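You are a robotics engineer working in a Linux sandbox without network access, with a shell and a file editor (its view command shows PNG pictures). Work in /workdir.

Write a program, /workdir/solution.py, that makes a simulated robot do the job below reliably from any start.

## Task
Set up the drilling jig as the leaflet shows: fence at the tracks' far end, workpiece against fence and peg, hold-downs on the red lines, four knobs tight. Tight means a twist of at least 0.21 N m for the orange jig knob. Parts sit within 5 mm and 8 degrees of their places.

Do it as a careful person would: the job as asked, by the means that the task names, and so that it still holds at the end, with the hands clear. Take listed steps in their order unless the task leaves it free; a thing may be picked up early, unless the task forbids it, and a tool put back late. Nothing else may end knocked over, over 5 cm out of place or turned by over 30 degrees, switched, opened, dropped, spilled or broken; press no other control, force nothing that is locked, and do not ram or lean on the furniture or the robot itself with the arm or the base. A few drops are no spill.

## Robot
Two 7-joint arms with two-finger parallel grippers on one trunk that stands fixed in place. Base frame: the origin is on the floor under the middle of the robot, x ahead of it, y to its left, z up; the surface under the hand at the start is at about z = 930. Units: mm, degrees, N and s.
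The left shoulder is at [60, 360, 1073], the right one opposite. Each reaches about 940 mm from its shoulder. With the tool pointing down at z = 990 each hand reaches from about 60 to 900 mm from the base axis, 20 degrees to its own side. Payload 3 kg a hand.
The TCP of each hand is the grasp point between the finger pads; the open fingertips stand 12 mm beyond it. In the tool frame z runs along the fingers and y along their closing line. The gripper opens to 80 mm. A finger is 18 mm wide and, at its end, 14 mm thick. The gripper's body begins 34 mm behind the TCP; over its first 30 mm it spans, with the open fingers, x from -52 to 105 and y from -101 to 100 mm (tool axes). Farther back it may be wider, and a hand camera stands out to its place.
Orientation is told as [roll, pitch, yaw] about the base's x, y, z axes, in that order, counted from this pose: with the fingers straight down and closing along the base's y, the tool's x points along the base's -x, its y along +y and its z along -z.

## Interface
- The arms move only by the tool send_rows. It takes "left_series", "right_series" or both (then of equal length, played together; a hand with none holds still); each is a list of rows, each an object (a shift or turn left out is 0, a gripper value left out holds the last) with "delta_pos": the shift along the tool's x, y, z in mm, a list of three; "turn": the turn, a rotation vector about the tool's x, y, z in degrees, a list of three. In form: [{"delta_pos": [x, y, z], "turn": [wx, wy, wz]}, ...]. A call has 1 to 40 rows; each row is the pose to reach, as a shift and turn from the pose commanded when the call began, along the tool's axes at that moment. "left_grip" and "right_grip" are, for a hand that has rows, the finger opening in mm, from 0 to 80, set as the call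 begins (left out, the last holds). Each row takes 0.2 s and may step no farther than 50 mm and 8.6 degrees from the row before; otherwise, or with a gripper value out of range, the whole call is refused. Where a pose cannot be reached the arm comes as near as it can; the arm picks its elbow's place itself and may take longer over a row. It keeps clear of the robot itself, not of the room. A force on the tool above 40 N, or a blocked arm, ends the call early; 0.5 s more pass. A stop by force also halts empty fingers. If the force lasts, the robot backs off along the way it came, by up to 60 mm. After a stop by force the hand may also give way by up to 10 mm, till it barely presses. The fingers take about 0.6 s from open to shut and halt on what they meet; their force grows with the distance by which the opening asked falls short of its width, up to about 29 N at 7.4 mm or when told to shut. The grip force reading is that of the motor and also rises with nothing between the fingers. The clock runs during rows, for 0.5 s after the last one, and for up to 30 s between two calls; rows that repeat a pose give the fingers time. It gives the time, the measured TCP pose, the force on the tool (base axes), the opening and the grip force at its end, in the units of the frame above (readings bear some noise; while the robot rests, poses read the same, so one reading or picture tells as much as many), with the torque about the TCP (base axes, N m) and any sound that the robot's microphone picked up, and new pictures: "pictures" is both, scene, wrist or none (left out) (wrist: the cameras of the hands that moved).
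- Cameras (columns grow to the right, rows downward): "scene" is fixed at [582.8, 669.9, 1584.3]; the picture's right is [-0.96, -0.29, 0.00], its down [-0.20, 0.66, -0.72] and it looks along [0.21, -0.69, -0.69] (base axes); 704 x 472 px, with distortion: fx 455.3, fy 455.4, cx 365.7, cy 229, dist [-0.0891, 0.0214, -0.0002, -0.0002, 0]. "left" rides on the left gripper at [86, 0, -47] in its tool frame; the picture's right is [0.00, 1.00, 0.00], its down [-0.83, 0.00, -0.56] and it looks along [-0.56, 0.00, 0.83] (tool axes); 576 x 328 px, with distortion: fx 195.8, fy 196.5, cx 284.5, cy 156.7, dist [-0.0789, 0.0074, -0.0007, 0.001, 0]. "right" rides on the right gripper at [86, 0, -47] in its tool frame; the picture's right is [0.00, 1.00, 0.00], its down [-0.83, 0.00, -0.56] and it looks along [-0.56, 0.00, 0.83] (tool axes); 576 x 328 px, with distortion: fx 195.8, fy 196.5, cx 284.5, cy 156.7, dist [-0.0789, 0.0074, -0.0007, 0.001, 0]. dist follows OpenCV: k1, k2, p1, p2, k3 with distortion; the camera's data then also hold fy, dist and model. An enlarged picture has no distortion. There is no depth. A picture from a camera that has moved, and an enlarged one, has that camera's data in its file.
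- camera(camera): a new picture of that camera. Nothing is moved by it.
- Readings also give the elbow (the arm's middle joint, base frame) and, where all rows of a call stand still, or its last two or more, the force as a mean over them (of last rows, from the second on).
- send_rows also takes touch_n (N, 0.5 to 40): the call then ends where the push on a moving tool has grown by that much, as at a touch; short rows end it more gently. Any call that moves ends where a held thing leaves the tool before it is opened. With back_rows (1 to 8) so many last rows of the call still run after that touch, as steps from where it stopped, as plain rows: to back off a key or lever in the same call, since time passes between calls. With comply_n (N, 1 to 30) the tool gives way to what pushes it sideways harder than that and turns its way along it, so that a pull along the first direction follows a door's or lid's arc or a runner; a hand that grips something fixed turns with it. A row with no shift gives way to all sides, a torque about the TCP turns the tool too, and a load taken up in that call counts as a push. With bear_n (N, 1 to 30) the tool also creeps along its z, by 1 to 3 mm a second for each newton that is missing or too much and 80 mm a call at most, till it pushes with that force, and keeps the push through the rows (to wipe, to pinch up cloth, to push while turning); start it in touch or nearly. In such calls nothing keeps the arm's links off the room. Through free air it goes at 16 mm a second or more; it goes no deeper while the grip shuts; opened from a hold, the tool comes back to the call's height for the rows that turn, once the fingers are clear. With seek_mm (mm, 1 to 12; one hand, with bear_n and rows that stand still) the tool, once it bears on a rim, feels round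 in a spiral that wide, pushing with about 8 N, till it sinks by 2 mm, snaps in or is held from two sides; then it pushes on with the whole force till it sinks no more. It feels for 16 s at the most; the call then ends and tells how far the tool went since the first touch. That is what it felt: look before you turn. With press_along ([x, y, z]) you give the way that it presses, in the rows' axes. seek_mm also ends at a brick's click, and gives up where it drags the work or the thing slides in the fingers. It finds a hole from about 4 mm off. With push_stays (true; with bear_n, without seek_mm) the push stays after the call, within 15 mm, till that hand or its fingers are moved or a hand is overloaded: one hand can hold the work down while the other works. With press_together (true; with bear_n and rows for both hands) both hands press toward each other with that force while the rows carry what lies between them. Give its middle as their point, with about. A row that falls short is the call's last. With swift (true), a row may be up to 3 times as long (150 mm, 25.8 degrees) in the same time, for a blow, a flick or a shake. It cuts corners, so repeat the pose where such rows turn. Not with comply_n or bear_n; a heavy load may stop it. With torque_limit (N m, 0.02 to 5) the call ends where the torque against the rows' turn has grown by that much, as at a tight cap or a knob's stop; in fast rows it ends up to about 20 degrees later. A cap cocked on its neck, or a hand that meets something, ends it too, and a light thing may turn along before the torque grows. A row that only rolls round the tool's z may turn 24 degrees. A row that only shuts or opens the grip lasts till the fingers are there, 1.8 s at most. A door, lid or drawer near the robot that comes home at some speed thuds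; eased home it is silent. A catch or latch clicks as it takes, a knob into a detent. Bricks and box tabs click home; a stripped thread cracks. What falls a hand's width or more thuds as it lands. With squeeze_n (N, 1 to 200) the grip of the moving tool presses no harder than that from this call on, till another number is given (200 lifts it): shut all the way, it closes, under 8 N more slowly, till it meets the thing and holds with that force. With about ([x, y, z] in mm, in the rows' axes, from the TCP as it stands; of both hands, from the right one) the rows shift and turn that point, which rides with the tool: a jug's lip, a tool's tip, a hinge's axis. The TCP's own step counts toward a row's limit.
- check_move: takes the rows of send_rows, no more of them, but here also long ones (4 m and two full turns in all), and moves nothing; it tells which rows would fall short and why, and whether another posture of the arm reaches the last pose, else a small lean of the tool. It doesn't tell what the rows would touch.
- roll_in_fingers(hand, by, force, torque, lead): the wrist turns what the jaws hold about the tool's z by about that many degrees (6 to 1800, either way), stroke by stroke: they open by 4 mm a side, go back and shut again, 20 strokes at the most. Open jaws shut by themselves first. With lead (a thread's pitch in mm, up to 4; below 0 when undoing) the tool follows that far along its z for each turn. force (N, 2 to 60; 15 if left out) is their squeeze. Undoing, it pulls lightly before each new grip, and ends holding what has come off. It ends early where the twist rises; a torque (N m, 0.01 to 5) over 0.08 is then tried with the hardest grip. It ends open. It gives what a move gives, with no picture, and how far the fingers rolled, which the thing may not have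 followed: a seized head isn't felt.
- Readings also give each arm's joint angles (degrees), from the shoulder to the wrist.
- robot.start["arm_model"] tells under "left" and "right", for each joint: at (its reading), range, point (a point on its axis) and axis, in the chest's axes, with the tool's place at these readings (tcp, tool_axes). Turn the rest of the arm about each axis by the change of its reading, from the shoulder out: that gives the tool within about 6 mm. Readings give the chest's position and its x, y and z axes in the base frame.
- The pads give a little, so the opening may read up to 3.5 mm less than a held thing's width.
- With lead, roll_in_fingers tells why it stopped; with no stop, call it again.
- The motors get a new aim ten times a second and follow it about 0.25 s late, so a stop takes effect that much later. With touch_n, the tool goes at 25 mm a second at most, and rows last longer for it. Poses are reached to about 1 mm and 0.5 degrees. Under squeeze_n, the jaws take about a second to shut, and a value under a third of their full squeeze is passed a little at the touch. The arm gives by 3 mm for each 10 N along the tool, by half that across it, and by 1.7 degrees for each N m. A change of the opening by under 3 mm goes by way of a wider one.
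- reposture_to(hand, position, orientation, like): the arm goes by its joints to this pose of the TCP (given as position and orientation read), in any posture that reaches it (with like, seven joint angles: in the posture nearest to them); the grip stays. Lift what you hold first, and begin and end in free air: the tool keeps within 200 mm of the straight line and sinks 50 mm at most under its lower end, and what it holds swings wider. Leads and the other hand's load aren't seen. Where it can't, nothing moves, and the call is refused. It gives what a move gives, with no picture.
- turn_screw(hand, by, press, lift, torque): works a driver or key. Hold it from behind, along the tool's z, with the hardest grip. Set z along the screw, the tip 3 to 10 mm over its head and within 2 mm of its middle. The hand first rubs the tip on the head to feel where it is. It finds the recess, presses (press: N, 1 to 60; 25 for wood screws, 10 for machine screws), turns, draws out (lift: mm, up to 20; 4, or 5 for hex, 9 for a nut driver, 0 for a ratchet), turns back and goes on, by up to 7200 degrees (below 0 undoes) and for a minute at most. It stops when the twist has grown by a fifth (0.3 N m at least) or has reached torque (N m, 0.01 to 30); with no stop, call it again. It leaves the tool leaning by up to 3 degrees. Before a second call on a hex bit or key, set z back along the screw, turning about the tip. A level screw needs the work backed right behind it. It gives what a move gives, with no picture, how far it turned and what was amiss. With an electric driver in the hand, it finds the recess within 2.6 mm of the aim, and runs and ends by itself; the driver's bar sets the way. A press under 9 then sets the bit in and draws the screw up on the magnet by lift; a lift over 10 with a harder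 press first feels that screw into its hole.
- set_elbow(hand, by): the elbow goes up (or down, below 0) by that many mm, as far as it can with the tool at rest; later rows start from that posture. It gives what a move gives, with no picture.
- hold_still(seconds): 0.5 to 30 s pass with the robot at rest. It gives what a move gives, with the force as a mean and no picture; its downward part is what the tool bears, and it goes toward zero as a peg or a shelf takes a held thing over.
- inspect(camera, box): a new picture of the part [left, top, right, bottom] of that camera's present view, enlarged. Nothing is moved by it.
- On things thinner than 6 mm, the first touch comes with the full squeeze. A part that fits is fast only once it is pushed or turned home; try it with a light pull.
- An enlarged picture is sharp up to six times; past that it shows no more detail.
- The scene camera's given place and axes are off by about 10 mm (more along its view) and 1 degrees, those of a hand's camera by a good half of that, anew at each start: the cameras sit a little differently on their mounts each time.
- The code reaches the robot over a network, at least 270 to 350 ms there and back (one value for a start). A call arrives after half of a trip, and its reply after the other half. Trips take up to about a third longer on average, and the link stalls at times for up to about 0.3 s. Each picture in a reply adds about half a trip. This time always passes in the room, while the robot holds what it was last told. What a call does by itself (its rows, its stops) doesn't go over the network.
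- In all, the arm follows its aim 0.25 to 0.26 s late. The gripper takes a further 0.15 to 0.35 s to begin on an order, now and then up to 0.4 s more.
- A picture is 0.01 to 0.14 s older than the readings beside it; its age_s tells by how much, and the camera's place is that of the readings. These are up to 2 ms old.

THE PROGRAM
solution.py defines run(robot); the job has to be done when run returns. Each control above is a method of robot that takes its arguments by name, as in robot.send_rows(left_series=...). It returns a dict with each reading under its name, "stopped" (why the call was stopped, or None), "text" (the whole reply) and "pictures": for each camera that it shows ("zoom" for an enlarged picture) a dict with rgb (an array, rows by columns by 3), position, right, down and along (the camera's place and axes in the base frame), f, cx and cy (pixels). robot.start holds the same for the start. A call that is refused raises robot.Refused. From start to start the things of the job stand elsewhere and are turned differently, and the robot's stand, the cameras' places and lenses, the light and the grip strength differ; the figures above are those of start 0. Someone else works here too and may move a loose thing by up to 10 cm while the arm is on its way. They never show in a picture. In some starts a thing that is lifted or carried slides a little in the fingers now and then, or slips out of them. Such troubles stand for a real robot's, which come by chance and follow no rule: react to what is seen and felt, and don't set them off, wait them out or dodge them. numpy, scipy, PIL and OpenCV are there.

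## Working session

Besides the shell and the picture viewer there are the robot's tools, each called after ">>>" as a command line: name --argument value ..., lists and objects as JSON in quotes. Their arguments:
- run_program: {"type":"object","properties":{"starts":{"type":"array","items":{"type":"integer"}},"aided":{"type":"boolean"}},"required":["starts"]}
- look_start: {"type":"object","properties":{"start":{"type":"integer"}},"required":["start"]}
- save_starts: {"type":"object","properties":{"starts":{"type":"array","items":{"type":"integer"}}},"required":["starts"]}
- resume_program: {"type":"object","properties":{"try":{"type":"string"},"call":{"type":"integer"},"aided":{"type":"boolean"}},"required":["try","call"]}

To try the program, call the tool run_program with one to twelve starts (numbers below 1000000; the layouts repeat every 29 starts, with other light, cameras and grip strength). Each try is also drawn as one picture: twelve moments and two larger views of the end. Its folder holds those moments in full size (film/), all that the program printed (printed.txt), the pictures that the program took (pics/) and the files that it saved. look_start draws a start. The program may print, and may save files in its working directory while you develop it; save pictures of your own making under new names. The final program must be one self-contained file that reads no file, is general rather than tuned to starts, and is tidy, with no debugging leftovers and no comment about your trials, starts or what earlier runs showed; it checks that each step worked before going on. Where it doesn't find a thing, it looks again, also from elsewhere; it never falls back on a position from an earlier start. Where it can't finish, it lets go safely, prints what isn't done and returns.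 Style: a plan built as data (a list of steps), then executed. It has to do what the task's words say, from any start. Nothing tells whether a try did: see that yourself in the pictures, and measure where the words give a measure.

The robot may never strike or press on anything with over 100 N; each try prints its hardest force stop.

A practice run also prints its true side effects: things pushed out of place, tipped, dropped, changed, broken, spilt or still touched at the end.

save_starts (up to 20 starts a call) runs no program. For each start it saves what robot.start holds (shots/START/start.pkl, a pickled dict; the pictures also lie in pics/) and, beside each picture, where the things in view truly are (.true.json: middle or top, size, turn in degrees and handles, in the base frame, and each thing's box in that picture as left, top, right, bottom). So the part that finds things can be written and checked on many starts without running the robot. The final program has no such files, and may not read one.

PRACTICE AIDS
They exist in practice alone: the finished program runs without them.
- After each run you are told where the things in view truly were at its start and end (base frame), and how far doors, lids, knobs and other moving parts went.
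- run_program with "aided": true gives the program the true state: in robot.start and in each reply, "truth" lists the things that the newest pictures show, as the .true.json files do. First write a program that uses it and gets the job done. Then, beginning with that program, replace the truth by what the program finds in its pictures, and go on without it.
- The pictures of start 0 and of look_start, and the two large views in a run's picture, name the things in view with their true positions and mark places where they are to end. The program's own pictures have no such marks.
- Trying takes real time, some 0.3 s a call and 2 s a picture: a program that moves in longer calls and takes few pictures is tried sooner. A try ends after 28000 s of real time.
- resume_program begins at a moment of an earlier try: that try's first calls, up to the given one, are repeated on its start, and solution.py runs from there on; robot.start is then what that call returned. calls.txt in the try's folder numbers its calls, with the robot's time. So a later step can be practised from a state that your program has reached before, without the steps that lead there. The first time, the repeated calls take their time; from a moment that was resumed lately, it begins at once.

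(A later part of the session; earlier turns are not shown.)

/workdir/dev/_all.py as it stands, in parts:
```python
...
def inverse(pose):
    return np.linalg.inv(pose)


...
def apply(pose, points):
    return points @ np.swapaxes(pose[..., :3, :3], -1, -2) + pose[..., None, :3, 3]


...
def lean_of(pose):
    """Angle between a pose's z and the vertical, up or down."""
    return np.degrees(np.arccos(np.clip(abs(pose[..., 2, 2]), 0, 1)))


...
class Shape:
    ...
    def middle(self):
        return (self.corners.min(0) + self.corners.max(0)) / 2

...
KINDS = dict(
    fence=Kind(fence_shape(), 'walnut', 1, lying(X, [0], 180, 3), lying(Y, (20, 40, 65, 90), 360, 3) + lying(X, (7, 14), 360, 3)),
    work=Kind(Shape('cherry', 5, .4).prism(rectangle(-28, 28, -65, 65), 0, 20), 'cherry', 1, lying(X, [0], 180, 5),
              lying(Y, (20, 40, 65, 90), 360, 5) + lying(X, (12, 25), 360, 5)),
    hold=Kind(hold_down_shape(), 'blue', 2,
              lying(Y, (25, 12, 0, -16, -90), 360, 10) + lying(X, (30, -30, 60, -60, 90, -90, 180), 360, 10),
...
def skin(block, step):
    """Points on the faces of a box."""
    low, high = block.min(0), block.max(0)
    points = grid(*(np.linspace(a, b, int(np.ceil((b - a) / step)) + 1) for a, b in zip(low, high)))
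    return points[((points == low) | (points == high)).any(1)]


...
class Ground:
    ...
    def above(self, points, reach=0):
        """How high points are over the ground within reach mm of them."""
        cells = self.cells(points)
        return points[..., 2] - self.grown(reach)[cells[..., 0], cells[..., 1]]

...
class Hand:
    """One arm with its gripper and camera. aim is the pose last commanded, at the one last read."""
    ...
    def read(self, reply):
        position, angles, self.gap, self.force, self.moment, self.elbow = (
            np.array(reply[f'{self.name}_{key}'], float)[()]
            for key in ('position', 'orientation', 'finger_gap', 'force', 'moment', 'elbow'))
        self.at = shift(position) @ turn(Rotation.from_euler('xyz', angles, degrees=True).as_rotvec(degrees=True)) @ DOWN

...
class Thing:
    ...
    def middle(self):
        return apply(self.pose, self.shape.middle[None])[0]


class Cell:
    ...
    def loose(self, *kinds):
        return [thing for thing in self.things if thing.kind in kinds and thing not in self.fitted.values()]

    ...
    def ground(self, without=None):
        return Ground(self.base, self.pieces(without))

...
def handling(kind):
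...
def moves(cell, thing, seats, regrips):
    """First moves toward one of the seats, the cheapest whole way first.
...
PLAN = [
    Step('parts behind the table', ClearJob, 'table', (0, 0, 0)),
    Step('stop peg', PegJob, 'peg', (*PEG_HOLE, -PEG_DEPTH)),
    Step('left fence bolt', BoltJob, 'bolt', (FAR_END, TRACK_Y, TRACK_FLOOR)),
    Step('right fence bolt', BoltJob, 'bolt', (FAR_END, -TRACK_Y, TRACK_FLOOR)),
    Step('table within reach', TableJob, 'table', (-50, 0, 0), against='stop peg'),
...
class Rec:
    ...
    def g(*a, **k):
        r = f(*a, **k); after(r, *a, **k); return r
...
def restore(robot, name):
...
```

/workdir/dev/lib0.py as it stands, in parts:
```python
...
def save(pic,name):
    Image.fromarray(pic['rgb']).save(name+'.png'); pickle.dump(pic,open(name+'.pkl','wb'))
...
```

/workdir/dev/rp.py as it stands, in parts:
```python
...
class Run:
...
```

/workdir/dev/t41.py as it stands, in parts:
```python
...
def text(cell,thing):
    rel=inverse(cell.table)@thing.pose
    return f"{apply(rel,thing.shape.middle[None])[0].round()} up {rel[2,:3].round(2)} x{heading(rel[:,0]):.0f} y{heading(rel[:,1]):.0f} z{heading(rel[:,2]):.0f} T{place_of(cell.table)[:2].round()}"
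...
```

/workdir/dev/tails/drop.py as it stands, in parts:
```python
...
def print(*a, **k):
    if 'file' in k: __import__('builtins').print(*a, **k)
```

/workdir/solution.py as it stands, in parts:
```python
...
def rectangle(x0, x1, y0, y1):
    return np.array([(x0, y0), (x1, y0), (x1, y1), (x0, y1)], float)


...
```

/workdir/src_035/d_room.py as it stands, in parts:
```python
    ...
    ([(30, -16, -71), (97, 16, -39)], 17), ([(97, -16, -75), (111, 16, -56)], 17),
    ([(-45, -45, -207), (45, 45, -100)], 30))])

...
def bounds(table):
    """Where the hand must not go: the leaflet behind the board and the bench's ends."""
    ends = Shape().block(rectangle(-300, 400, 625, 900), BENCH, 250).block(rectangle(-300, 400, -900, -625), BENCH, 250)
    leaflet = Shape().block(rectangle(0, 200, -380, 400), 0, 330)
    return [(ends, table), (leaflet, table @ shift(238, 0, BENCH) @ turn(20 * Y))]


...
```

```bash
cd /workdir && nproc && cat > dev/t52.py <<'E'
import rp,sys,time
from rp import *
from multiprocessing import Pool
Hand.can_follow=lambda *a:True
OLD=rp.BODY; NEW=np.r_[OLD,skin(np.array([(-40,-40,-290),(40,40,-235)],float),40)]
def load(run,k):
    R_=Run.__new__(Run); R_.quiet=True; R_.n=0; R_.truth=[]; rp.R=R_
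    return restore(R_,f'{run}/state{k}.pkl')[0]
def one(run):
    out=[]
    for k in (1,2,3,6,7,8,10,11,12,13,14,15,16):
        try: cell=load(run,k)
        except Exception as e: continue
        job=PLAN[k].job(cell,PLAN[k])
        for thing in cell.loose(PLAN[k].kind):
            rp.BODY=OLD; a=moves(cell,thing,job.seats,3)[:1]
            if not a: continue
            tools=np.array([a[0].start@a[0].grip,a[0].goal@a[0].grip]); g=cell.ground(thing)
            if g.above(apply(tools,NEW[len(OLD):]),10).min()>6: continue
            rp.BODY=NEW; b=moves(cell,thing,job.seats,3)[:1]
            out.append(f"{os.path.basename(run)} {k} {thing.kind} {apply(inverse(cell.table),thing.middle[None])[0].round()} cost {a[0].cost:.1f} lean {lean_of(tools[0]):.0f} -> "+(f'{b[0].cost:.1f} lean {lean_of(b[0].start@b[0].grip):.0f} final {a[0].final}>{b[0].final}' if b else 'NONE'))
    return out
if __name__=='__main__':
    for k in KINDS: handling(k)
    runs={}
    for d in sorted(glob.glob('/workdir/runs/02[2-8]_*')+glob.glob('/workdir/runs/03[13]_*')):
        if os.path.exists(d+'/state16.pkl'):
            key=int(d.split('start')[-1])%29
            if key not in runs or '/02' in d: runs[key]=d
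    print(len(runs),sorted(runs),flush=True)
    with Pool(os.cpu_count()) as p:
        for o in p.imap_unordered(one,runs.values()):
            for l in o: print(l,flush=True)
E
cd dev; time OMP_NUM_THREADS=1 OPENBLAS_NUM_THREADS=1 timeout 500 python3 t52.py
```

```text
2
29 [0, 1, 2, 3, 4, 5, 6, 7, 8, 9, 10, 11, 12, 13, 14, 15, 16, 17, 18, 19, 20, 21, 22, 23, 24, 25, 26, 27, 28]
027_start129 16 knob [ -91. -443.  -37.] cost 7.9 lean 30 -> 8.5 lean 30 final True>True
027_start161 2 bolt [-94. 421. -40.] cost 48.4 lean 51 -> 56.8 lean 1 final False>False
027_start161 3 bolt [-95. 421. -40.] cost 48.3 lean 51 -> 54.8 lean 1 final False>False
027_start161 10 bolt [-98. 420. -40.] cost 48.3 lean 51 -> 54.9 lean 1 final False>False
027_start161 11 bolt [-97. 421. -40.] cost 48.3 lean 51 -> 54.8 lean 1 final False>False
real	8m20.015s
user	0m8.711s
sys	0m0.056s
```

```bash
cd /workdir && python3 - <<'E'
s=open('dev/t52.py').read()
s=s.replace("for k in (1,2,3,6,7,8,10,11,12,13,14,15,16):","for k in (1,2,7,13):")
s=s.replace("            rp.BODY=OLD; a=","            x,y,_=apply(inverse(cell.table),thing.middle[None])[0]\n            if abs(y)<375: continue\n            rp.BODY=OLD; a=")
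s=s.replace("    return out\n","    return out or ['.']\n").replace("for l in o: print(l,flush=True)","for l in o: print(l,flush=True,end='\\n' if len(l)>1 else '')")
open('dev/t53.py','w').write(s)
E
cd dev; time OMP_NUM_THREADS=1 OPENBLAS_NUM_THREADS=1 timeout 300 python3 t53.py
```

```text
29 [0, 1, 2, 3, 4, 5, 6, 7, 8, 9, 10, 11, 12, 13, 14, 15, 16, 17, 18, 19, 20, 21, 22, 23, 24, 25, 26, 27, 28]
......027_start161 2 bolt [-94. 421. -40.] cost 48.4 lean 51 -> 56.8 lean 1 final False>False
....027_start168 1 peg [ 64. 410. -40.] cost 33.3 lean 50 -> 40.7 lean 10 final False>False
024_start102 1 peg [ 15. 405. -40.] cost 33.3 lean 50 -> 37.4 lean 0 final False>False
.027_start171 7 knob [-139. -410.  -37.] cost 77.4 lean 50 -> 87.6 lean 0 final False>False
........028_start172 7 knob [-110. -392.  -32.] cost 39.4 lean 50 -> 41.0 lean 50 final False>False
....028_start173 2 bolt [-46. 419. -39.] cost 50.7 lean 51 -> 57.7 lean 1 final False>False
real	2m41.676s
user	4m49.245s
sys	0m15.097s
```

```bash
cd /workdir && python3 - <<'E'
p='src/d_room.py'; s=open(p).read()
a="    ([(-45, -45, -207), (45, 45, -100)], 30))])"
b="    ([(-45, -45, -207), (45, 45, -100)], 30), ([(-40, -40, -290), (40, 40, -235)], 40))])"
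assert a in s; s=s.replace(a,b)
a="rectangle(-300, 400, 625, 900)"; assert a in s; s=s.replace(a,"rectangle(-300, 400, 680, 900)")
open(p,'w').write(s)
E
cp -r src src_036; python3 dev/build.py; cp solution.py dev/final_036.py; diff dev/final_035.py solution.py; python3 -c "import runpy; d=runpy.run_path('solution.py'); print(len(d['BODY']))"
```

```text
2228 lines
625c625
<     ([(-45, -45, -207), (45, 45, -100)], 30))])
---
>     ([(-45, -45, -207), (45, 45, -100)], 30), ([(-40, -40, -290), (40, 40, -235)], 40))])
641c641
<     ends = Shape().block(rectangle(-300, 400, 625, 900), BENCH, 250).block(rectangle(-300, 400, -900, -625), BENCH, 250)
---
>     ends = Shape().block(rectangle(-300, 400, 680, 900), BENCH, 250).block(rectangle(-300, 400, -900, -625), BENCH, 250)
446
```

>>> run_program --starts '[219,220,221,222,224,226,227,229,230,231,232,245]'

```text
start 219: the program ran to its end; ended at 2216 s after 1114 calls; force stops 0; side effects: none; picture: runs/036_start219/film.png
truly, at the start (base frame, mm): stop peg middle [866.0, 428.0, 964.0], turned -23.0 degrees; walnut jig fence middle [765.0, 297.0, 958.0], turned 0.0 degrees; cherry workpiece middle [705.0, -119.0, 952.0], turned 0.0 degrees; hold-down arm middle [727.0, -335.0, 937.0], turned 150.0 degrees; hold-down arm middle [843.0, -160.0, 949.0], turned -1.0 degrees; track bolt middle [666.0, 511.0, 938.0], turned 3.0 degrees; track bolt middle [613.0, 101.0, 967.0], turned 43.0 degrees; track bolt middle [937.0, 358.0, 967.0], turned 145.0 degrees; track bolt middle [576.0, 429.0, 955.0], turned 57.0 degrees; orange jig knob middle [613.0, -233.0, 953.0], turned 109.0 degrees; orange jig knob middle [665.0, -260.0, 953.0], turned 180.0 degrees; orange jig knob middle [803.0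, -237.0, 953.0], turned 125.0 degrees; orange jig knob middle [740.0, -260.0, 953.0], turned 180.0 degrees; drill table middle [760.0, 90.0, 960.0], turned -90.0 degrees; jig parts board middle [790.0, 90.0, 946.0], turned -90.0 degrees
truly, at the end (base frame, mm): stop peg middle [813.0, 164.0, 980.0], turned -105.0 degrees; walnut jig fence middle [850.0, 91.0, 994.0], turned -90.0 degrees; cherry workpiece middle [797.0, 91.0, 988.0], turned -90.0 degrees; hold-down arm middle [785.0, 180.0, 994.0], turned 90.0 degrees; hold-down arm middle [785.0, -1.0, 994.0], turned -90.0 degrees; track bolt middle [785.0, -10.0, 993.0], turned -93.0 degrees; track bolt middle [850.0, 190.0, 993.0], turned -93.0 degrees; track bolt middle [784.0, 190.0, 993.0], turned -93.0 degrees; track bolt middle [850.0, -10.0, 993.0], turned 87.0 degrees; orange jig knob middle [784.0, 190.0, 1021.0], turned 128.0 degrees; orange jig knob middle [850.0, 190.0, 1021.0], turned 108.0 degrees; orange jig knob middle [785.0, -10.0, 1021.0], turned -39.0 degrees; orange jig knob middle [850.0, -10.0, 1021.0], turned -64.0 degrees; end chest top drawer middle [564.0, -530.0, 785.0], slid to 0.0 (shut 0.0, open 420.0)
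truly, parts that move: end chest top drawer slides from 0 (shut) to 420 (open) mm: 0 at the start, 0 to 0 on the way, 0 at the end; narrow chest second drawer slides from 0 (shut) to 420 (open) mm: 0 at the start, 0 to 0 on the way, 0 at the end; end chest second drawer slides from 0 (shut) to 420 (open) mm: 0 at the start, 0 to 0 on the way, 0 at the end
right fence knob: the knob is no longer where it lay
the jig is set up

start 220: the program ran to its end; ended at 1691 s after 847 calls; force stops 0; side effects: none; picture: runs/036_start220/film.png
truly, at the start (base frame, mm): stop peg middle [854.0, 363.0, 964.0], turned 178.0 degrees; walnut jig fence middle [715.0, 247.0, 958.0], turned 0.0 degrees; cherry workpiece middle [655.0, -169.0, 952.0], turned 0.0 degrees; hold-down arm middle [811.0, -335.0, 943.0], turned -124.0 degrees; hold-down arm middle [820.0, -226.0, 949.0], turned 95.0 degrees; track bolt middle [780.0, 412.0, 967.0], turned 14.0 degrees; track bolt middle [737.0, 334.0, 967.0], turned -164.0 degrees; track bolt middle [702.0, 468.0, 955.0], turned -47.0 degrees; track bolt middle [544.0, 340.0, 955.0], turned 151.0 degrees; orange jig knob middle [534.0, -261.0, 941.0], turned -12.0 degrees; orange jig knob middle [600.0, -365.0, 941.0], turned 81.0 degrees; orange jig knob middle [644.0, -257.0, 953.0], turned 102.0 degrees; orange jig knob middle [742.0, -284.0, 953.0], turned -170.0 degrees; drill table middle [710.0, 40.0, 960.0], turned -90.0 degrees; jig parts board middle [740.0, 40.0, 946.0], turned -90.0 degrees
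truly, at the end (base frame, mm): stop peg middle [757.0, 112.0, 980.0], turned 125.0 degrees; walnut jig fence middle [794.0, 38.0, 994.0], turned 89.0 degrees; cherry workpiece middle [741.0, 39.0, 988.0], turned 89.0 degrees; hold-down arm middle [727.0, -52.0, 994.0], turned -90.0 degrees; hold-down arm middle [730.0, 129.0, 994.0], turned 91.0 degrees; track bolt middle [794.0, 139.0, 993.0], turned -93.0 degrees; track bolt middle [793.0, -62.0, 993.0], turned 87.0 degrees; track bolt middle [729.0, 139.0, 993.0], turned -93.0 degrees; track bolt middle [727.0, -61.0, 993.0], turned 87.0 degrees; orange jig knob middle [729.0, 139.0, 1021.0], turned -113.0 degrees; orange jig knob middle [727.0, -61.0, 1021.0], turned -103.0 degrees; orange jig knob middle [794.0, 139.0, 1021.0], turned -25.0 degrees; orange jig knob middle [793.0, -62.0, 1021.0], turned -14.0 degrees; end chest top drawer middle [514.0, -580.0, 785.0], slid to 0.0 (shut 0.0, open 420.0); spare bar lamp middle [528.0, 767.0, 941.0], turned -172.0 degrees; long cardboard box middle [740.0, -680.0, 1030.0], turned -178.0 degrees
truly, parts that move: end chest top drawer slides from 0 (shut) to 420 (open) mm: 0 at the start, 0 to 0 on the way, 0 at the end; end chest second drawer slides from 0 (shut) to 420 (open) mm: 0 at the start, 0 to 0 on the way, 0 at the end
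the jig is set up

start 221: the program ran to its end; ended at 2887 s after 1231 calls; force stops 0; side effects: none; picture: runs/036_start221/film.png
truly, at the start (base frame, mm): stop peg middle [821.0, 388.0, 964.0], turned -156.0 degrees; walnut jig fence middle [675.0, 252.0, 958.0], turned -177.0 degrees; cherry workpiece middle [655.0, -169.0, 952.0], turned 0.0 degrees; hold-down arm middle [757.0, -231.0, 949.0], turned -8.0 degrees; hold-down arm middle [854.0, -273.0, 949.0], turned -70.0 degrees; track bolt middle [874.0, 378.0, 967.0], turned -90.0 degrees; track bolt middle [532.0, 334.0, 955.0], turned 104.0 degrees; track bolt middle [543.0, 135.0, 955.0], turned 139.0 degrees; track bolt middle [902.0, 319.0, 967.0], turned 78.0 degrees; orange jig knob middle [615.0, -245.0, 953.0], turned 180.0 degrees; orange jig knob middle [635.0, -321.0, 953.0], turned 67.0 degrees; orange jig knob middle [690.0, -245.0, 953.0], turned 180.0 degrees; orange jig knob middle [773.0, -352.0, 941.0], turned 162.0 degrees; drill table middle [710.0, 40.0, 960.0], turned -90.0 degrees; jig parts board middle [740.0, 40.0, 946.0], turned -90.0 degrees
truly, at the end (base frame, mm): stop peg middle [759.0, 114.0, 980.0], turned -164.0 degrees; walnut jig fence middle [796.0, 40.0, 994.0], turned -90.0 degrees; cherry workpiece middle [742.0, 41.0, 988.0], turned 90.0 degrees; hold-down arm middle [731.0, -50.0, 994.0], turned -94.0 degrees; hold-down arm middle [730.0, 131.0, 994.0], turned 90.0 degrees; track bolt middle [729.0, 140.0, 992.0], turned -90.0 degrees; track bolt middle [796.0, -59.0, 993.0], turned 90.0 degrees; track bolt middle [796.0, 140.0, 993.0], turned 87.0 degrees; track bolt middle [730.0, -60.0, 993.0], turned -93.0 degrees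; orange jig knob middle [753.0, -84.0, 993.0], turned -85.0 degrees; orange jig knob middle [796.0, -59.0, 1021.0], turned -129.0 degrees; orange jig knob middle [796.0, 140.0, 1021.0], turned 97.0 degrees; orange jig knob middle [730.0, -60.0, 1021.0], turned 99.0 degrees; end chest top drawer middle [514.0, -580.0, 785.0], slid to 0.0 (shut 0.0, open 420.0); spare bar lamp middle [528.0, 767.0, 941.0], turned -172.0 degrees; long cardboard box middle [740.0, -680.0, 1030.0], turned -178.0 degrees
truly, parts that move: end chest top drawer slides from 0 (shut) to 420 (open) mm: 0 at the start, 0 to 0 on the way, 0 at the end
right clamp knob: it is not where it was put
right clamp knob: it is not where it was put
left clamp knob: there is no knob that can be taken
left clamp knob: there is no knob that can be taken
left clamp knob: there is no knob that can be taken
left clamp knob: there is no knob that can be taken
left clamp knob: there is no knob that can be taken
left clamp knob: there is no knob that can be taken
left clamp knob: there is no knob that can be taken
left clamp knob: there is no knob that can be taken
left clamp knob: there is no knob that can be taken
left clamp knob: there is no knob that can be taken
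giving up: left clamp knob failed 10 times
not done: left clamp knob

start 222: the program ran to its end; ended at 1755 s after 885 calls; force stops 0; side effects: none; picture: runs/036_start222/film.png
truly, at the start (base frame, mm): stop peg middle [769.0, 381.0, 964.0], turned 59.0 degrees; walnut jig fence middle [715.0, 247.0, 958.0], turned 0.0 degrees; cherry workpiece middle [655.0, -169.0, 952.0], turned 0.0 degrees; hold-down arm middle [760.0, -305.0, 948.0], turned 87.0 degrees; hold-down arm middle [837.0, -231.0, 949.0], turned -113.0 degrees; track bolt middle [797.0, 434.0, 955.0], turned 107.0 degrees; track bolt middle [544.0, 280.0, 955.0], turned -104.0 degrees; track bolt middle [740.0, 342.0, 967.0], turned -104.0 degrees; track bolt middle [894.0, 261.0, 967.0], turned -150.0 degrees; orange jig knob middle [523.0, -186.0, 941.0], turned -22.0 degrees; orange jig knob middle [534.0, -309.0, 941.0], turned -145.0 degrees; orange jig knob middle [700.0, -236.0, 953.0], turned 41.0 degrees; orange jig knob middle [616.0, -347.0, 943.0], turned 5.0 degrees; drill table middle [710.0, 40.0, 960.0], turned -90.0 degrees; jig parts board middle [740.0, 40.0, 946.0], turned -90.0 degrees
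truly, at the end (base frame, mm): stop peg middle [758.0, 114.0, 980.0], turned 39.0 degrees; walnut jig fence middle [796.0, 40.0, 994.0], turned -90.0 degrees; cherry workpiece middle [742.0, 41.0, 988.0], turned 90.0 degrees; hold-down arm middle [730.0, -51.0, 994.0], turned -90.0 degrees; hold-down arm middle [729.0, 131.0, 994.0], turned 91.0 degrees; track bolt middle [795.0, 140.0, 993.0], turned 87.0 degrees; track bolt middle [729.0, 140.0, 993.0], turned -93.0 degrees; track bolt middle [795.0, -60.0, 993.0], turned -93.0 degrees; track bolt middle [729.0, -60.0, 993.0], turned 87.0 degrees; orange jig knob middle [729.0, -60.0, 1021.0], turned -79.0 degrees; orange jig knob middle [795.0, 140.0, 1021.0], turned 144.0 degrees; orange jig knob middle [795.0, -60.0, 1021.0], turned -174.0 degrees; orange jig knob middle [729.0, 140.0, 1021.0], turned -125.0 degrees; end chest top drawer middle [514.0, -580.0, 785.0], slid to 0.0 (shut 0.0, open 420.0); spare bar lamp middle [527.0, 767.0, 941.0], turned -172.0 degrees; long cardboard box middle [740.0, -680.0, 1030.0], turned -178.0 degrees
truly, parts that move: end chest top drawer slides from 0 (shut) to 420 (open) mm: 0 at the start, 0 to 0 on the way, 0 at the end; end chest second drawer slides from 0 (shut) to 420 (open) mm: 0 at the start, 0 to 0 on the way, 0 at the end
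right clamp knob: the knob is no longer where it lay
the jig is set up

start 224: the program ran to its end; ended at 1679 s after 843 calls; force stops 0; side effects: none; picture: runs/036_start224/film.png
truly, at the start (base frame, mm): stop peg middle [830.0, 360.0, 964.0], turned -170.0 degrees; walnut jig fence middle [715.0, 247.0, 958.0], turned 0.0 degrees; cherry workpiece middle [655.0, -169.0, 952.0], turned 0.0 degrees; hold-down arm middle [819.0, -183.0, 958.0], turned -134.0 degrees; hold-down arm middle [550.0, -274.0, 943.0], turned -129.0 degrees; track bolt middle [765.0, 441.0, 955.0], turned 159.0 degrees; track bolt middle [759.0, 330.0, 967.0], turned 144.0 degrees; track bolt middle [546.0, 438.0, 955.0], turned 58.0 degrees; track bolt middle [606.0, 390.0, 967.0], turned 92.0 degrees; orange jig knob middle [615.0, -245.0, 953.0], turned 180.0 degrees; orange jig knob middle [599.0, -385.0, 941.0], turned -24.0 degrees; orange jig knob middle [751.0, -283.0, 953.0], turned 14.0 degrees; orange jig knob middle [687.0, -381.0, 941.0], turned -107.0 degrees; drill table middle [710.0, 40.0, 960.0], turned -90.0 degrees; jig parts board middle [740.0, 40.0, 946.0], turned -90.0 degrees
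truly, at the end (base frame, mm): stop peg middle [759.0, 114.0, 980.0], turned -169.0 degrees; walnut jig fence middle [795.0, 39.0, 994.0], turned -90.0 degrees; cherry workpiece middle [741.0, 41.0, 988.0], turned 90.0 degrees; hold-down arm middle [731.0, 131.0, 994.0], turned 91.0 degrees; hold-down arm middle [731.0, -51.0, 994.0], turned -90.0 degrees; track bolt middle [795.0, -60.0, 993.0], turned 87.0 degrees; track bolt middle [796.0, 140.0, 993.0], turned 87.0 degrees; track bolt middle [731.0, -60.0, 993.0], turned 87.0 degrees; track bolt middle [731.0, 140.0, 993.0], turned 87.0 degrees; orange jig knob middle [796.0, 140.0, 1021.0], turned 83.0 degrees; orange jig knob middle [731.0, 140.0, 1021.0], turned 112.0 degrees; orange jig knob middle [795.0, -60.0, 1021.0], turned 168.0 degrees; orange jig knob middle [731.0, -60.0, 1021.0], turned 148.0 degrees; end chest top drawer middle [514.0, -580.0, 785.0], slid to 0.0 (shut 0.0, open 420.0); spare bar lamp middle [528.0, 767.0, 941.0], turned -172.0 degrees; long cardboard box middle [740.0, -680.0, 1030.0], turned -178.0 degrees
truly, parts that move: end chest second drawer slides from 0 (shut) to 420 (open) mm: 0 at the start, 0 to 0 on the way, 0 at the end; end chest top drawer slides from 0 (shut) to 420 (open) mm: 0 at the start, 0 to 0 on the way, 0 at the end
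the jig is set up

start 226: the program ran to its end; ended at 2084 s after 1066 calls; force stops 0; side effects: none; picture: runs/036_start226/film.png
truly, at the start (base frame, mm): stop peg middle [772.0, 400.0, 938.0], turned 9.0 degrees; walnut jig fence middle [715.0, 197.0, 958.0], turned 0.0 degrees; cherry workpiece middle [655.0, -219.0, 952.0], turned 0.0 degrees; hold-down arm middle [678.0, -430.0, 937.0], turned -47.0 degrees; hold-down arm middle [823.0, -307.0, 949.0], turned 55.0 degrees; track bolt middle [733.0, 379.0, 955.0], turned -147.0 degrees; track bolt middle [522.0, 97.0, 937.0], turned 9.0 degrees; track bolt middle [883.0, 262.0, 967.0], turned 47.0 degrees; track bolt middle [515.0, 250.0, 937.0], turned 179.0 degrees; orange jig knob middle [578.0, -283.0, 953.0], turned 178.0 degrees; orange jig knob middle [637.0, -324.0, 953.0], turned -115.0 degrees; orange jig knob middle [718.0, -299.0, 953.0], turned 128.0 degrees; orange jig knob middle [714.0, -367.0, 953.0], turned 59.0 degrees; drill table middle [710.0, -10.0, 960.0], turned -90.0 degrees; jig parts board middle [740.0, -10.0, 946.0], turned -90.0 degrees; long cardboard box middle [740.0, -730.0, 1030.0], turned -178.0 degrees
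truly, at the end (base frame, mm): stop peg middle [758.0, 63.0, 980.0], turned 165.0 degrees; walnut jig fence middle [795.0, -11.0, 994.0], turned 90.0 degrees; cherry workpiece middle [741.0, -9.0, 988.0], turned 90.0 degrees; hold-down arm middle [729.0, -101.0, 994.0], turned -90.0 degrees; hold-down arm middle [731.0, 80.0, 994.0], turned 91.0 degrees; track bolt middle [794.0, -110.0, 993.0], turned 88.0 degrees; track bolt middle [794.0, 90.0, 993.0], turned -93.0 degrees; track bolt middle [731.0, 90.0, 993.0], turned -91.0 degrees; track bolt middle [729.0, -110.0, 993.0], turned 87.0 degrees; orange jig knob middle [729.0, -110.0, 1021.0], turned 61.0 degrees; orange jig knob middle [731.0, 90.0, 1021.0], turned 57.0 degrees; orange jig knob middle [794.0, -110.0, 1021.0], turned -54.0 degrees; orange jig knob middle [794.0, 90.0, 1021.0], turned 53.0 degrees; spare bar lamp middle [527.0, 717.0, 941.0], turned -172.0 degrees
right clamp knob: the knob has been moved
left clamp knob: the knob is no longer where it lay
the jig is set up

start 227: the program ran to its end; ended at 1988 s after 1000 calls; force stops 0; side effects: none; picture: runs/036_start227/film.png
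truly, at the start (base frame, mm): stop peg middle [780.0, 355.0, 964.0], turned -164.0 degrees; walnut jig fence middle [715.0, 197.0, 958.0], turned 0.0 degrees; cherry workpiece middle [655.0, -219.0, 952.0], turned 0.0 degrees; hold-down arm middle [604.0, -355.0, 949.0], turned 1.0 degrees; hold-down arm middle [777.0, -291.0, 949.0], turned 141.0 degrees; track bolt middle [679.0, 296.0, 967.0], turned -29.0 degrees; track bolt middle [534.0, 189.0, 955.0], turned -99.0 degrees; track bolt middle [686.0, 359.0, 967.0], turned -34.0 degrees; track bolt middle [852.0, 323.0, 967.0], turned 168.0 degrees; orange jig knob middle [615.0, -295.0, 953.0], turned 180.0 degrees; orange jig knob middle [634.0, -409.0, 941.0], turned 73.0 degrees; orange jig knob middle [686.0, -318.0, 953.0], turned 146.0 degrees; orange jig knob middle [766.0, -408.0, 941.0], turned 136.0 degrees; drill table middle [710.0, -10.0, 960.0], turned -90.0 degrees; jig parts board middle [740.0, -10.0, 946.0], turned -90.0 degrees
truly, at the end (base frame, mm): stop peg middle [758.0, 62.0, 980.0], turned -166.0 degrees; walnut jig fence middle [794.0, -13.0, 994.0], turned 89.0 degrees; cherry workpiece middle [741.0, -11.0, 988.0], turned 89.0 degrees; hold-down arm middle [728.0, -103.0, 994.0], turned -91.0 degrees; hold-down arm middle [730.0, 79.0, 994.0], turned 90.0 degrees; track bolt middle [795.0, 88.0, 993.0], turned -93.0 degrees; track bolt middle [792.0, -112.0, 993.0], turned -93.0 degrees; track bolt middle [727.0, -112.0, 993.0], turned -93.0 degrees; track bolt middle [730.0, 88.0, 993.0], turned -93.0 degrees; orange jig knob middle [727.0, -112.0, 1021.0], turned 70.0 degrees; orange jig knob middle [730.0, 88.0, 1021.0], turned 55.0 degrees; orange jig knob middle [792.0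, -112.0, 1021.0], turned -67.0 degrees; orange jig knob middle [795.0, 88.0, 1021.0], turned 47.0 degrees; spare bar lamp middle [528.0, 717.0, 941.0], turned -172.0 degrees
left fence bolt: the bolt slipped out of the fingers
right hold-down: the hold slipped out of the fingers
the jig is set up

start 229: the program ran to its end; ended at 1980 s after 951 calls; force stops 0; side effects: none; picture: runs/036_start229/film.png
truly, at the start (base frame, mm): stop peg middle [755.0, 409.0, 964.0], turned -30.0 degrees; walnut jig fence middle [697.0, 258.0, 958.0], turned -176.0 degrees; cherry workpiece middle [655.0, -169.0, 952.0], turned 0.0 degrees; hold-down arm middle [839.0, -235.0, 949.0], turned -30.0 degrees; hold-down arm middle [792.0, -341.0, 943.0], turned -165.0 degrees; track bolt middle [880.0, 327.0, 967.0], turned -59.0 degrees; track bolt middle [838.0, 406.0, 967.0], turned 122.0 degrees; track bolt middle [906.0, 150.0, 967.0], turned -47.0 degrees; track bolt middle [570.0, 317.0, 967.0], turned 75.0 degrees; orange jig knob middle [542.0, -262.0, 941.0], turned 101.0 degrees; orange jig knob middle [570.0, -369.0, 941.0], turned 11.0 degrees; orange jig knob middle [675.0, -284.0, 953.0], turned -145.0 degrees; orange jig knob middle [651.0, -359.0, 941.0], turned -92.0 degrees; drill table middle [710.0, 40.0, 960.0], turned -90.0 degrees; jig parts board middle [740.0, 40.0, 946.0], turned -90.0 degrees
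truly, at the end (base frame, mm): stop peg middle [757.0, 114.0, 980.0], turned -53.0 degrees; walnut jig fence middle [794.0, 41.0, 994.0], turned -90.0 degrees; cherry workpiece middle [741.0, 41.0, 988.0], turned 90.0 degrees; hold-down arm middle [729.0, 131.0, 994.0], turned 91.0 degrees; hold-down arm middle [729.0, -51.0, 994.0], turned -89.0 degrees; track bolt middle [730.0, 140.0, 993.0], turned 87.0 degrees; track bolt middle [795.0, -59.0, 993.0], turned 89.0 degrees; track bolt middle [728.0, -60.0, 993.0], turned 87.0 degrees; track bolt middle [795.0, 140.0, 993.0], turned 87.0 degrees; orange jig knob middle [728.0, -60.0, 1021.0], turned 19.0 degrees; orange jig knob middle [730.0, 140.0, 1021.0], turned -125.0 degrees; orange jig knob middle [795.0, -59.0, 1021.0], turned -13.0 degrees; orange jig knob middle [795.0, 140.0, 1021.0], turned 158.0 degrees; end chest top drawer middle [514.0, -580.0, 785.0], slid to 0.0 (shut 0.0, open 420.0); spare bar lamp middle [528.0, 767.0, 941.0], turned -172.0 degrees; long cardboard box middle [740.0, -680.0, 1030.0], turned -178.0 degrees
truly, parts that move: end chest top drawer slides from 0 (shut) to 420 (open) mm: 0 at the start, 0 to 0 on the way, 0 at the end; end chest second drawer slides from 0 (shut) to 420 (open) mm: 0 at the start, 0 to 0 on the way, 0 at the end
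the jig is set up

start 230: the program ran to its end; ended at 2508 s after 1190 calls; force stops 0; side effects: none; picture: runs/036_start230/film.png
truly, at the start (base frame, mm): stop peg middle [829.0, 386.0, 952.0], turned -65.0 degrees; walnut jig fence middle [765.0, 197.0, 958.0], turned 0.0 degrees; cherry workpiece middle [705.0, -219.0, 952.0], turned 0.0 degrees; hold-down arm middle [584.0, -377.0, 942.0], turned 93.0 degrees; hold-down arm middle [863.0, -341.0, 949.0], turned -21.0 degrees; track bolt middle [616.0, 297.0, 967.0], turned 41.0 degrees; track bolt middle [582.0, 119.0, 955.0], turned -144.0 degrees; track bolt middle [639.0, 406.0, 938.0], turned 0.0 degrees; track bolt middle [912.0, 45.0, 967.0], turned 38.0 degrees; orange jig knob middle [665.0, -295.0, 953.0], turned 180.0 degrees; orange jig knob middle [666.0, -416.0, 945.0], turned -11.0 degrees; orange jig knob middle [769.0, -292.0, 953.0], turned -81.0 degrees; orange jig knob middle [846.0, -408.0, 941.0], turned 90.0 degrees; drill table middle [760.0, -10.0, 960.0], turned -90.0 degrees
truly, at the end (base frame, mm): stop peg middle [808.0, 62.0, 980.0], turned -14.0 degrees; walnut jig fence middle [846.0, -12.0, 994.0], turned -89.0 degrees; cherry workpiece middle [792.0, -11.0, 988.0], turned 91.0 degrees; hold-down arm middle [782.0, -103.0, 994.0], turned -90.0 degrees; hold-down arm middle [780.0, 79.0, 994.0], turned 90.0 degrees; track bolt middle [780.0, 88.0, 993.0], turned 88.0 degrees; track bolt middle [845.0, 89.0, 993.0], turned -92.0 degrees; track bolt middle [782.0, -112.0, 993.0], turned -92.0 degrees; orange jig knob middle [782.0, -112.0, 1021.0], turned 69.0 degrees; orange jig knob middle [780.0, 88.0, 1021.0], turned -12.0 degrees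; orange jig knob middle [847.0, -112.0, 1021.0], turned 110.0 degrees; orange jig knob middle [845.0, 89.0, 1021.0], turned 40.0 degrees; spare bar lamp middle [578.0, 717.0, 941.0], turned -172.0 degrees; end chest top drawer middle [564.0, -630.0, 785.0], slid to 0.0 (shut 0.0, open 420.0)
truly, parts that move: end chest top drawer slides from 0 (shut) to 420 (open) mm: 0 at the start, 0 to 0 on the way, 0 at the end
right clamp bolt: the bolt has slid too far in the fingers
the jig is set up

start 231: the program ran to its end; ended at 1904 s after 938 calls; force stops 0; side effects: none; picture: runs/036_start231/film.png
truly, at the start (base frame, mm): stop peg middle [779.0, 442.0, 952.0], turned 166.0 degrees; walnut jig fence middle [715.0, 247.0, 958.0], turned 0.0 degrees; cherry workpiece middle [655.0, -169.0, 952.0], turned 0.0 degrees; hold-down arm middle [643.0, -423.0, 937.0], turned 85.0 degrees; hold-down arm middle [528.0, -347.0, 937.0], turned 95.0 degrees; track bolt middle [745.0, 348.0, 967.0], turned 104.0 degrees; track bolt middle [761.0, 400.0, 967.0], turned -67.0 degrees; track bolt middle [664.0, 460.0, 938.0], turned -2.0 degrees; track bolt middle [520.0, 391.0, 938.0], turned -91.0 degrees; orange jig knob middle [523.0, -221.0, 941.0], turned -138.0 degrees; orange jig knob middle [588.0, -295.0, 953.0], turned 82.0 degrees; orange jig knob middle [690.0, -245.0, 953.0], turned 180.0 degrees; orange jig knob middle [690.0, -310.0, 953.0], turned 180.0 degrees; drill table middle [710.0, 40.0, 960.0], turned -90.0 degrees
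truly, at the end (base frame, mm): stop peg middle [759.0, 114.0, 980.0], turned 165.0 degrees; walnut jig fence middle [796.0, 40.0, 994.0], turned -90.0 degrees; cherry workpiece middle [742.0, 41.0, 988.0], turned 90.0 degrees; hold-down arm middle [732.0, 130.0, 994.0], turned 91.0 degrees; hold-down arm middle [730.0, -51.0, 994.0], turned -90.0 degrees; track bolt middle [795.0, -60.0, 993.0], turned 87.0 degrees; track bolt middle [796.0, 140.0, 993.0], turned -93.0 degrees; track bolt middle [732.0, 140.0, 993.0], turned -93.0 degrees; track bolt middle [730.0, -60.0, 993.0], turned 87.0 degrees; orange jig knob middle [732.0, 140.0, 1021.0], turned 131.0 degrees; orange jig knob middle [730.0, -60.0, 1021.0], turned -35.0 degrees; orange jig knob middle [796.0, 140.0, 1021.0], turned 110.0 degrees; orange jig knob middle [795.0, -60.0, 1021.0], turned -13.0 degrees; spare bar lamp middle [527.0, 767.0, 941.0], turned -172.0 degrees; long cardboard box middle [740.0, -680.0, 1030.0], turned -178.0 degrees
truly, parts that move: narrow chest top drawer slides from 0 (shut) to 420 (open) mm: 0 at the start, 0 to 0 on the way, 0 at the end; narrow chest second drawer slides from 0 (shut) to 420 (open) mm: 0 at the start, 0 to 0 on the way, 0 at the end; end chest second drawer slides from 0 (shut) to 420 (open) mm: 0 at the start, 0 to 0 on the way, 0 at the end
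the jig is set up

start 232: the program ran to its end; ended at 1953 s after 930 calls; force stops 0; side effects: none; picture: runs/036_start232/film.png
truly, at the start (base frame, mm): stop peg middle [769.0, 349.0, 964.0], turned 142.0 degrees; walnut jig fence middle [715.0, 197.0, 958.0], turned 0.0 degrees; cherry workpiece middle [670.0, -234.0, 952.0], turned -24.0 degrees; hold-down arm middle [544.0, -384.0, 942.0], turned -41.0 degrees; hold-down arm middle [827.0, -276.0, 949.0], turned -166.0 degrees; track bolt middle [650.0, 385.0, 955.0], turned -16.0 degrees; track bolt middle [869.0, 334.0, 967.0], turned 39.0 degrees; track bolt middle [572.0, 270.0, 967.0], turned -109.0 degrees; track bolt middle [855.0, 35.0, 967.0], turned -89.0 degrees; orange jig knob middle [562.0, -288.0, 953.0], turned 174.0 degrees; orange jig knob middle [585.0, -452.0, 941.0], turned 25.0 degrees; orange jig knob middle [658.0, -320.0, 953.0], turned -105.0 degrees; orange jig knob middle [734.0, -421.0, 941.0], turned 99.0 degrees; drill table middle [710.0, -10.0, 960.0], turned -90.0 degrees; jig parts board middle [740.0, -10.0, 946.0], turned -90.0 degrees
truly, at the end (base frame, mm): stop peg middle [758.0, 64.0, 980.0], turned 118.0 degrees; walnut jig fence middle [795.0, -9.0, 994.0], turned 90.0 degrees; cherry workpiece middle [742.0, -9.0, 988.0], turned 90.0 degrees; hold-down arm middle [730.0, -100.0, 994.0], turned -89.0 degrees; hold-down arm middle [730.0, 81.0, 994.0], turned 90.0 degrees; track bolt middle [795.0, -110.0, 993.0], turned -92.0 degrees; track bolt middle [731.0, -110.0, 993.0], turned -93.0 degrees; track bolt middle [730.0, 90.0, 993.0], turned -93.0 degrees; track bolt middle [795.0, 90.0, 993.0], turned 88.0 degrees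; orange jig knob middle [731.0, -109.0, 1021.0], turned 52.0 degrees; orange jig knob middle [730.0, 90.0, 1021.0], turned 176.0 degrees; orange jig knob middle [795.0, 90.0, 1021.0], turned -112.0 degrees; orange jig knob middle [795.0, -110.0, 1021.0], turned -53.0 degrees; spare bar lamp middle [527.0, 717.0, 941.0], turned -172.0 degrees
the jig is set up

start 245: the program ran to its end; ended at 1988 s after 1019 calls; force stops 0; side effects: none; picture: runs/036_start245/film.png
truly, at the start (base frame, mm): stop peg middle [887.0, 373.0, 964.0], turned 103.0 degrees; walnut jig fence middle [757.0, 230.0, 958.0], turned 1.0 degrees; cherry workpiece middle [655.0, -169.0, 952.0], turned 0.0 degrees; hold-down arm middle [810.0, -151.0, 958.0], turned 156.0 degrees; hold-down arm middle [831.0, -313.0, 949.0], turned -163.0 degrees; track bolt middle [744.0, 292.0, 967.0], turned 100.0 degrees; track bolt middle [844.0, 395.0, 967.0], turned -37.0 degrees; track bolt middle [874.0, 300.0, 967.0], turned -66.0 degrees; track bolt middle [529.0, 416.0, 955.0], turned -135.0 degrees; orange jig knob middle [588.0, -245.0, 953.0], turned -117.0 degrees; orange jig knob middle [620.0, -403.0, 941.0], turned -149.0 degrees; orange jig knob middle [680.0, -285.0, 953.0], turned 128.0 degrees; orange jig knob middle [739.0, -385.0, 941.0], turned 147.0 degrees; drill table middle [710.0, 40.0, 960.0], turned -90.0 degrees; jig parts board middle [740.0, 40.0, 946.0], turned -90.0 degrees
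truly, at the end (base frame, mm): stop peg middle [760.0, 112.0, 980.0], turned 15.0 degrees; walnut jig fence middle [796.0, 38.0, 994.0], turned -91.0 degrees; cherry workpiece middle [743.0, 40.0, 988.0], turned 89.0 degrees; hold-down arm middle [731.0, 130.0, 994.0], turned 88.0 degrees; hold-down arm middle [731.0, -53.0, 994.0], turned -91.0 degrees; track bolt middle [797.0, 138.0, 993.0], turned 87.0 degrees; track bolt middle [732.0, 139.0, 993.0], turned -93.0 degrees; track bolt middle [730.0, -61.0, 993.0], turned -92.0 degrees; track bolt middle [796.0, -61.0, 993.0], turned 89.0 degrees; orange jig knob middle [797.0, 138.0, 1021.0], turned 142.0 degrees; orange jig knob middle [731.0, 139.0, 1021.0], turned -97.0 degrees; orange jig knob middle [730.0, -61.0, 1021.0], turned 27.0 degrees; orange jig knob middle [796.0, -61.0, 1021.0], turned -65.0 degrees; spare bar lamp middle [528.0, 767.0, 941.0], turned -172.0 degrees; long cardboard box middle [740.0, -680.0, 1030.0], turned -178.0 degrees
left fence knob: the knob is no longer where it lay
the jig is set up
```

```bash
cd /workdir; diff -q solution.py dev/final_036.py && echo same; diff -q solution.py runs/036_start221/solution.py && echo same_as_run; ls runs/036_start221/pics | grep png | sort -n | tr '\n' ' ' | tail -c 1500; echo; tail -3 runs/036_start221/calls.txt
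```

```text
same
same_as_run
_zoom.png 843_zoom.png 848_zoom.png 854_zoom.png 859_zoom.png 862_zoom.png 868_zoom.png 871_zoom.png 872_zoom.png 875_zoom.png 878_zoom.png 883_zoom.png 889_zoom.png 895_zoom.png 900_zoom.png 905_zoom.png 908_zoom.png 911_zoom.png 916_zoom.png 919_zoom.png 925_zoom.png 928_zoom.png 931_zoom.png 934_zoom.png 935_zoom.png 939_zoom.png 940_zoom.png 943_zoom.png 944_zoom.png 949_zoom.png 953_zoom.png 961_zoom.png 969_zoom.png 974_zoom.png 981_zoom.png 992_zoom.png 993_zoom.png 1035_zoom.png 1036_zoom.png 1051_zoom.png 1052_zoom.png 1055_zoom.png 1056_zoom.png 1059_zoom.png 1060_zoom.png 1063_zoom.png 1068_zoom.png 1074_zoom.png 1077_zoom.png 1080_zoom.png 1086_zoom.png 1087_zoom.png 1090_zoom.png 1091_zoom.png 1094_zoom.png 1095_zoom.png 1098_zoom.png 1110_zoom.png 1115_zoom.png 1120_zoom.png 1123_zoom.png 1126_zoom.png 1131_zoom.png 1134_zoom.png 1139_zoom.png 1142_zoom.png 1145_zoom.png 1148_zoom.png 1153_zoom.png 1159_zoom.png 1164_zoom.png 1169_zoom.png 1174_zoom.png 1177_zoom.png 1180_zoom.png 1185_zoom.png 1188_zoom.png 1194_zoom.png 1197_zoom.png 1200_zoom.png 1203_zoom.png 1204_zoom.png 1207_zoom.png 1211_zoom.png 1212_zoom.png 1215_zoom.png 1227_zoom.png 1230_zoom.png 1231_zoom.png 1234_zoom.png 1237_zoom.png 1241_zoom.png 1242_zoom.png 1245_zoom.png 1248_zoom.png 1259_zoom.png 1262_zoom.png 1263_zoom.png 1266_zoom.png 1269_zoom.png 1273_zoom.png 1274_zoom.png 1277_zoom.png 1288_zoom.png 1291_zoom.png 1292_zoom.png 1295_zoom.png 1298_zoom.png 1299_zoom.png 1303_zoom.png 
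1229 2884.9 s set_elbow
1230 2885.2 s check_move
1231 2886.9 s send_rows
```

View /workdir/runs/036_start221/film.png

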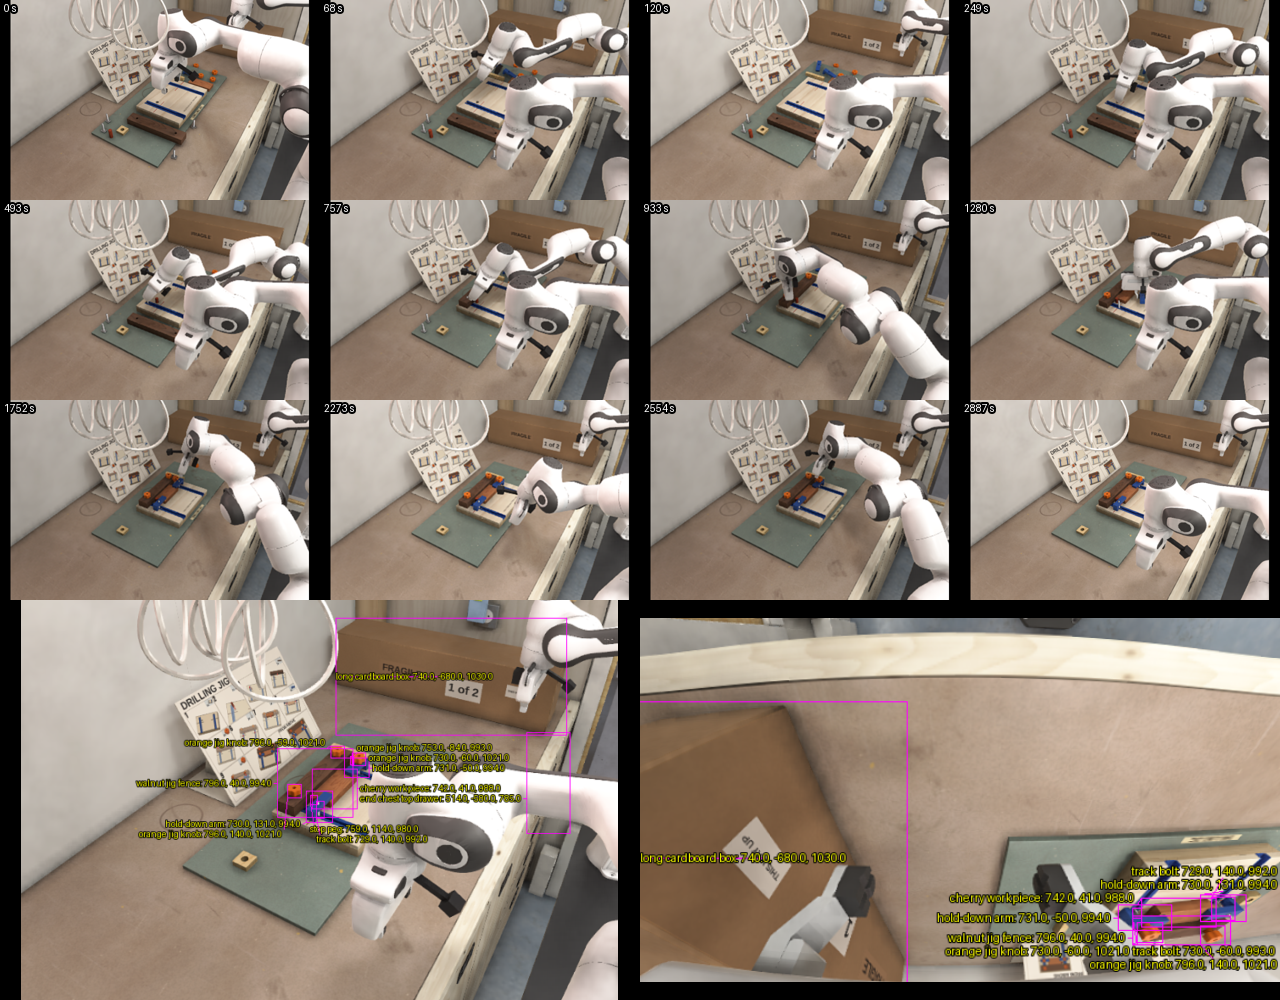

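```bash
cd /workdir && python3 - <<'E'
from PIL import Image, ImageDraw
import glob,os,json
z=sorted(glob.glob('runs/036_start221/pics/*_zoom.png'),key=lambda f:int(os.path.basename(f).split('_')[0]))
n=lambda f:int(os.path.basename(f).split('_')[0])
sel=[f for f in z if 790<=n(f)<=875][:22]+[f for f in z if n(f) in (1063,1068)]
W=Image.new('RGB',(6*280,4*200))
for i,f in enumerate(sel):
    m=Image.open(f).convert('RGB').resize((280,200)); ImageDraw.Draw(m).text((3,3),str(n(f)),fill=(255,255,0)); W.paste(m,(280*(i%6),200*(i//6)))
W.save('dev/m221.png'); print([n(f) for f in sel])
E
```

```text
[792, 793, 796, 797, 800, 804, 815, 816, 820, 821, 833, 838, 839, 842, 843, 848, 854, 859, 862, 868, 871, 872, 1063, 1068]
```

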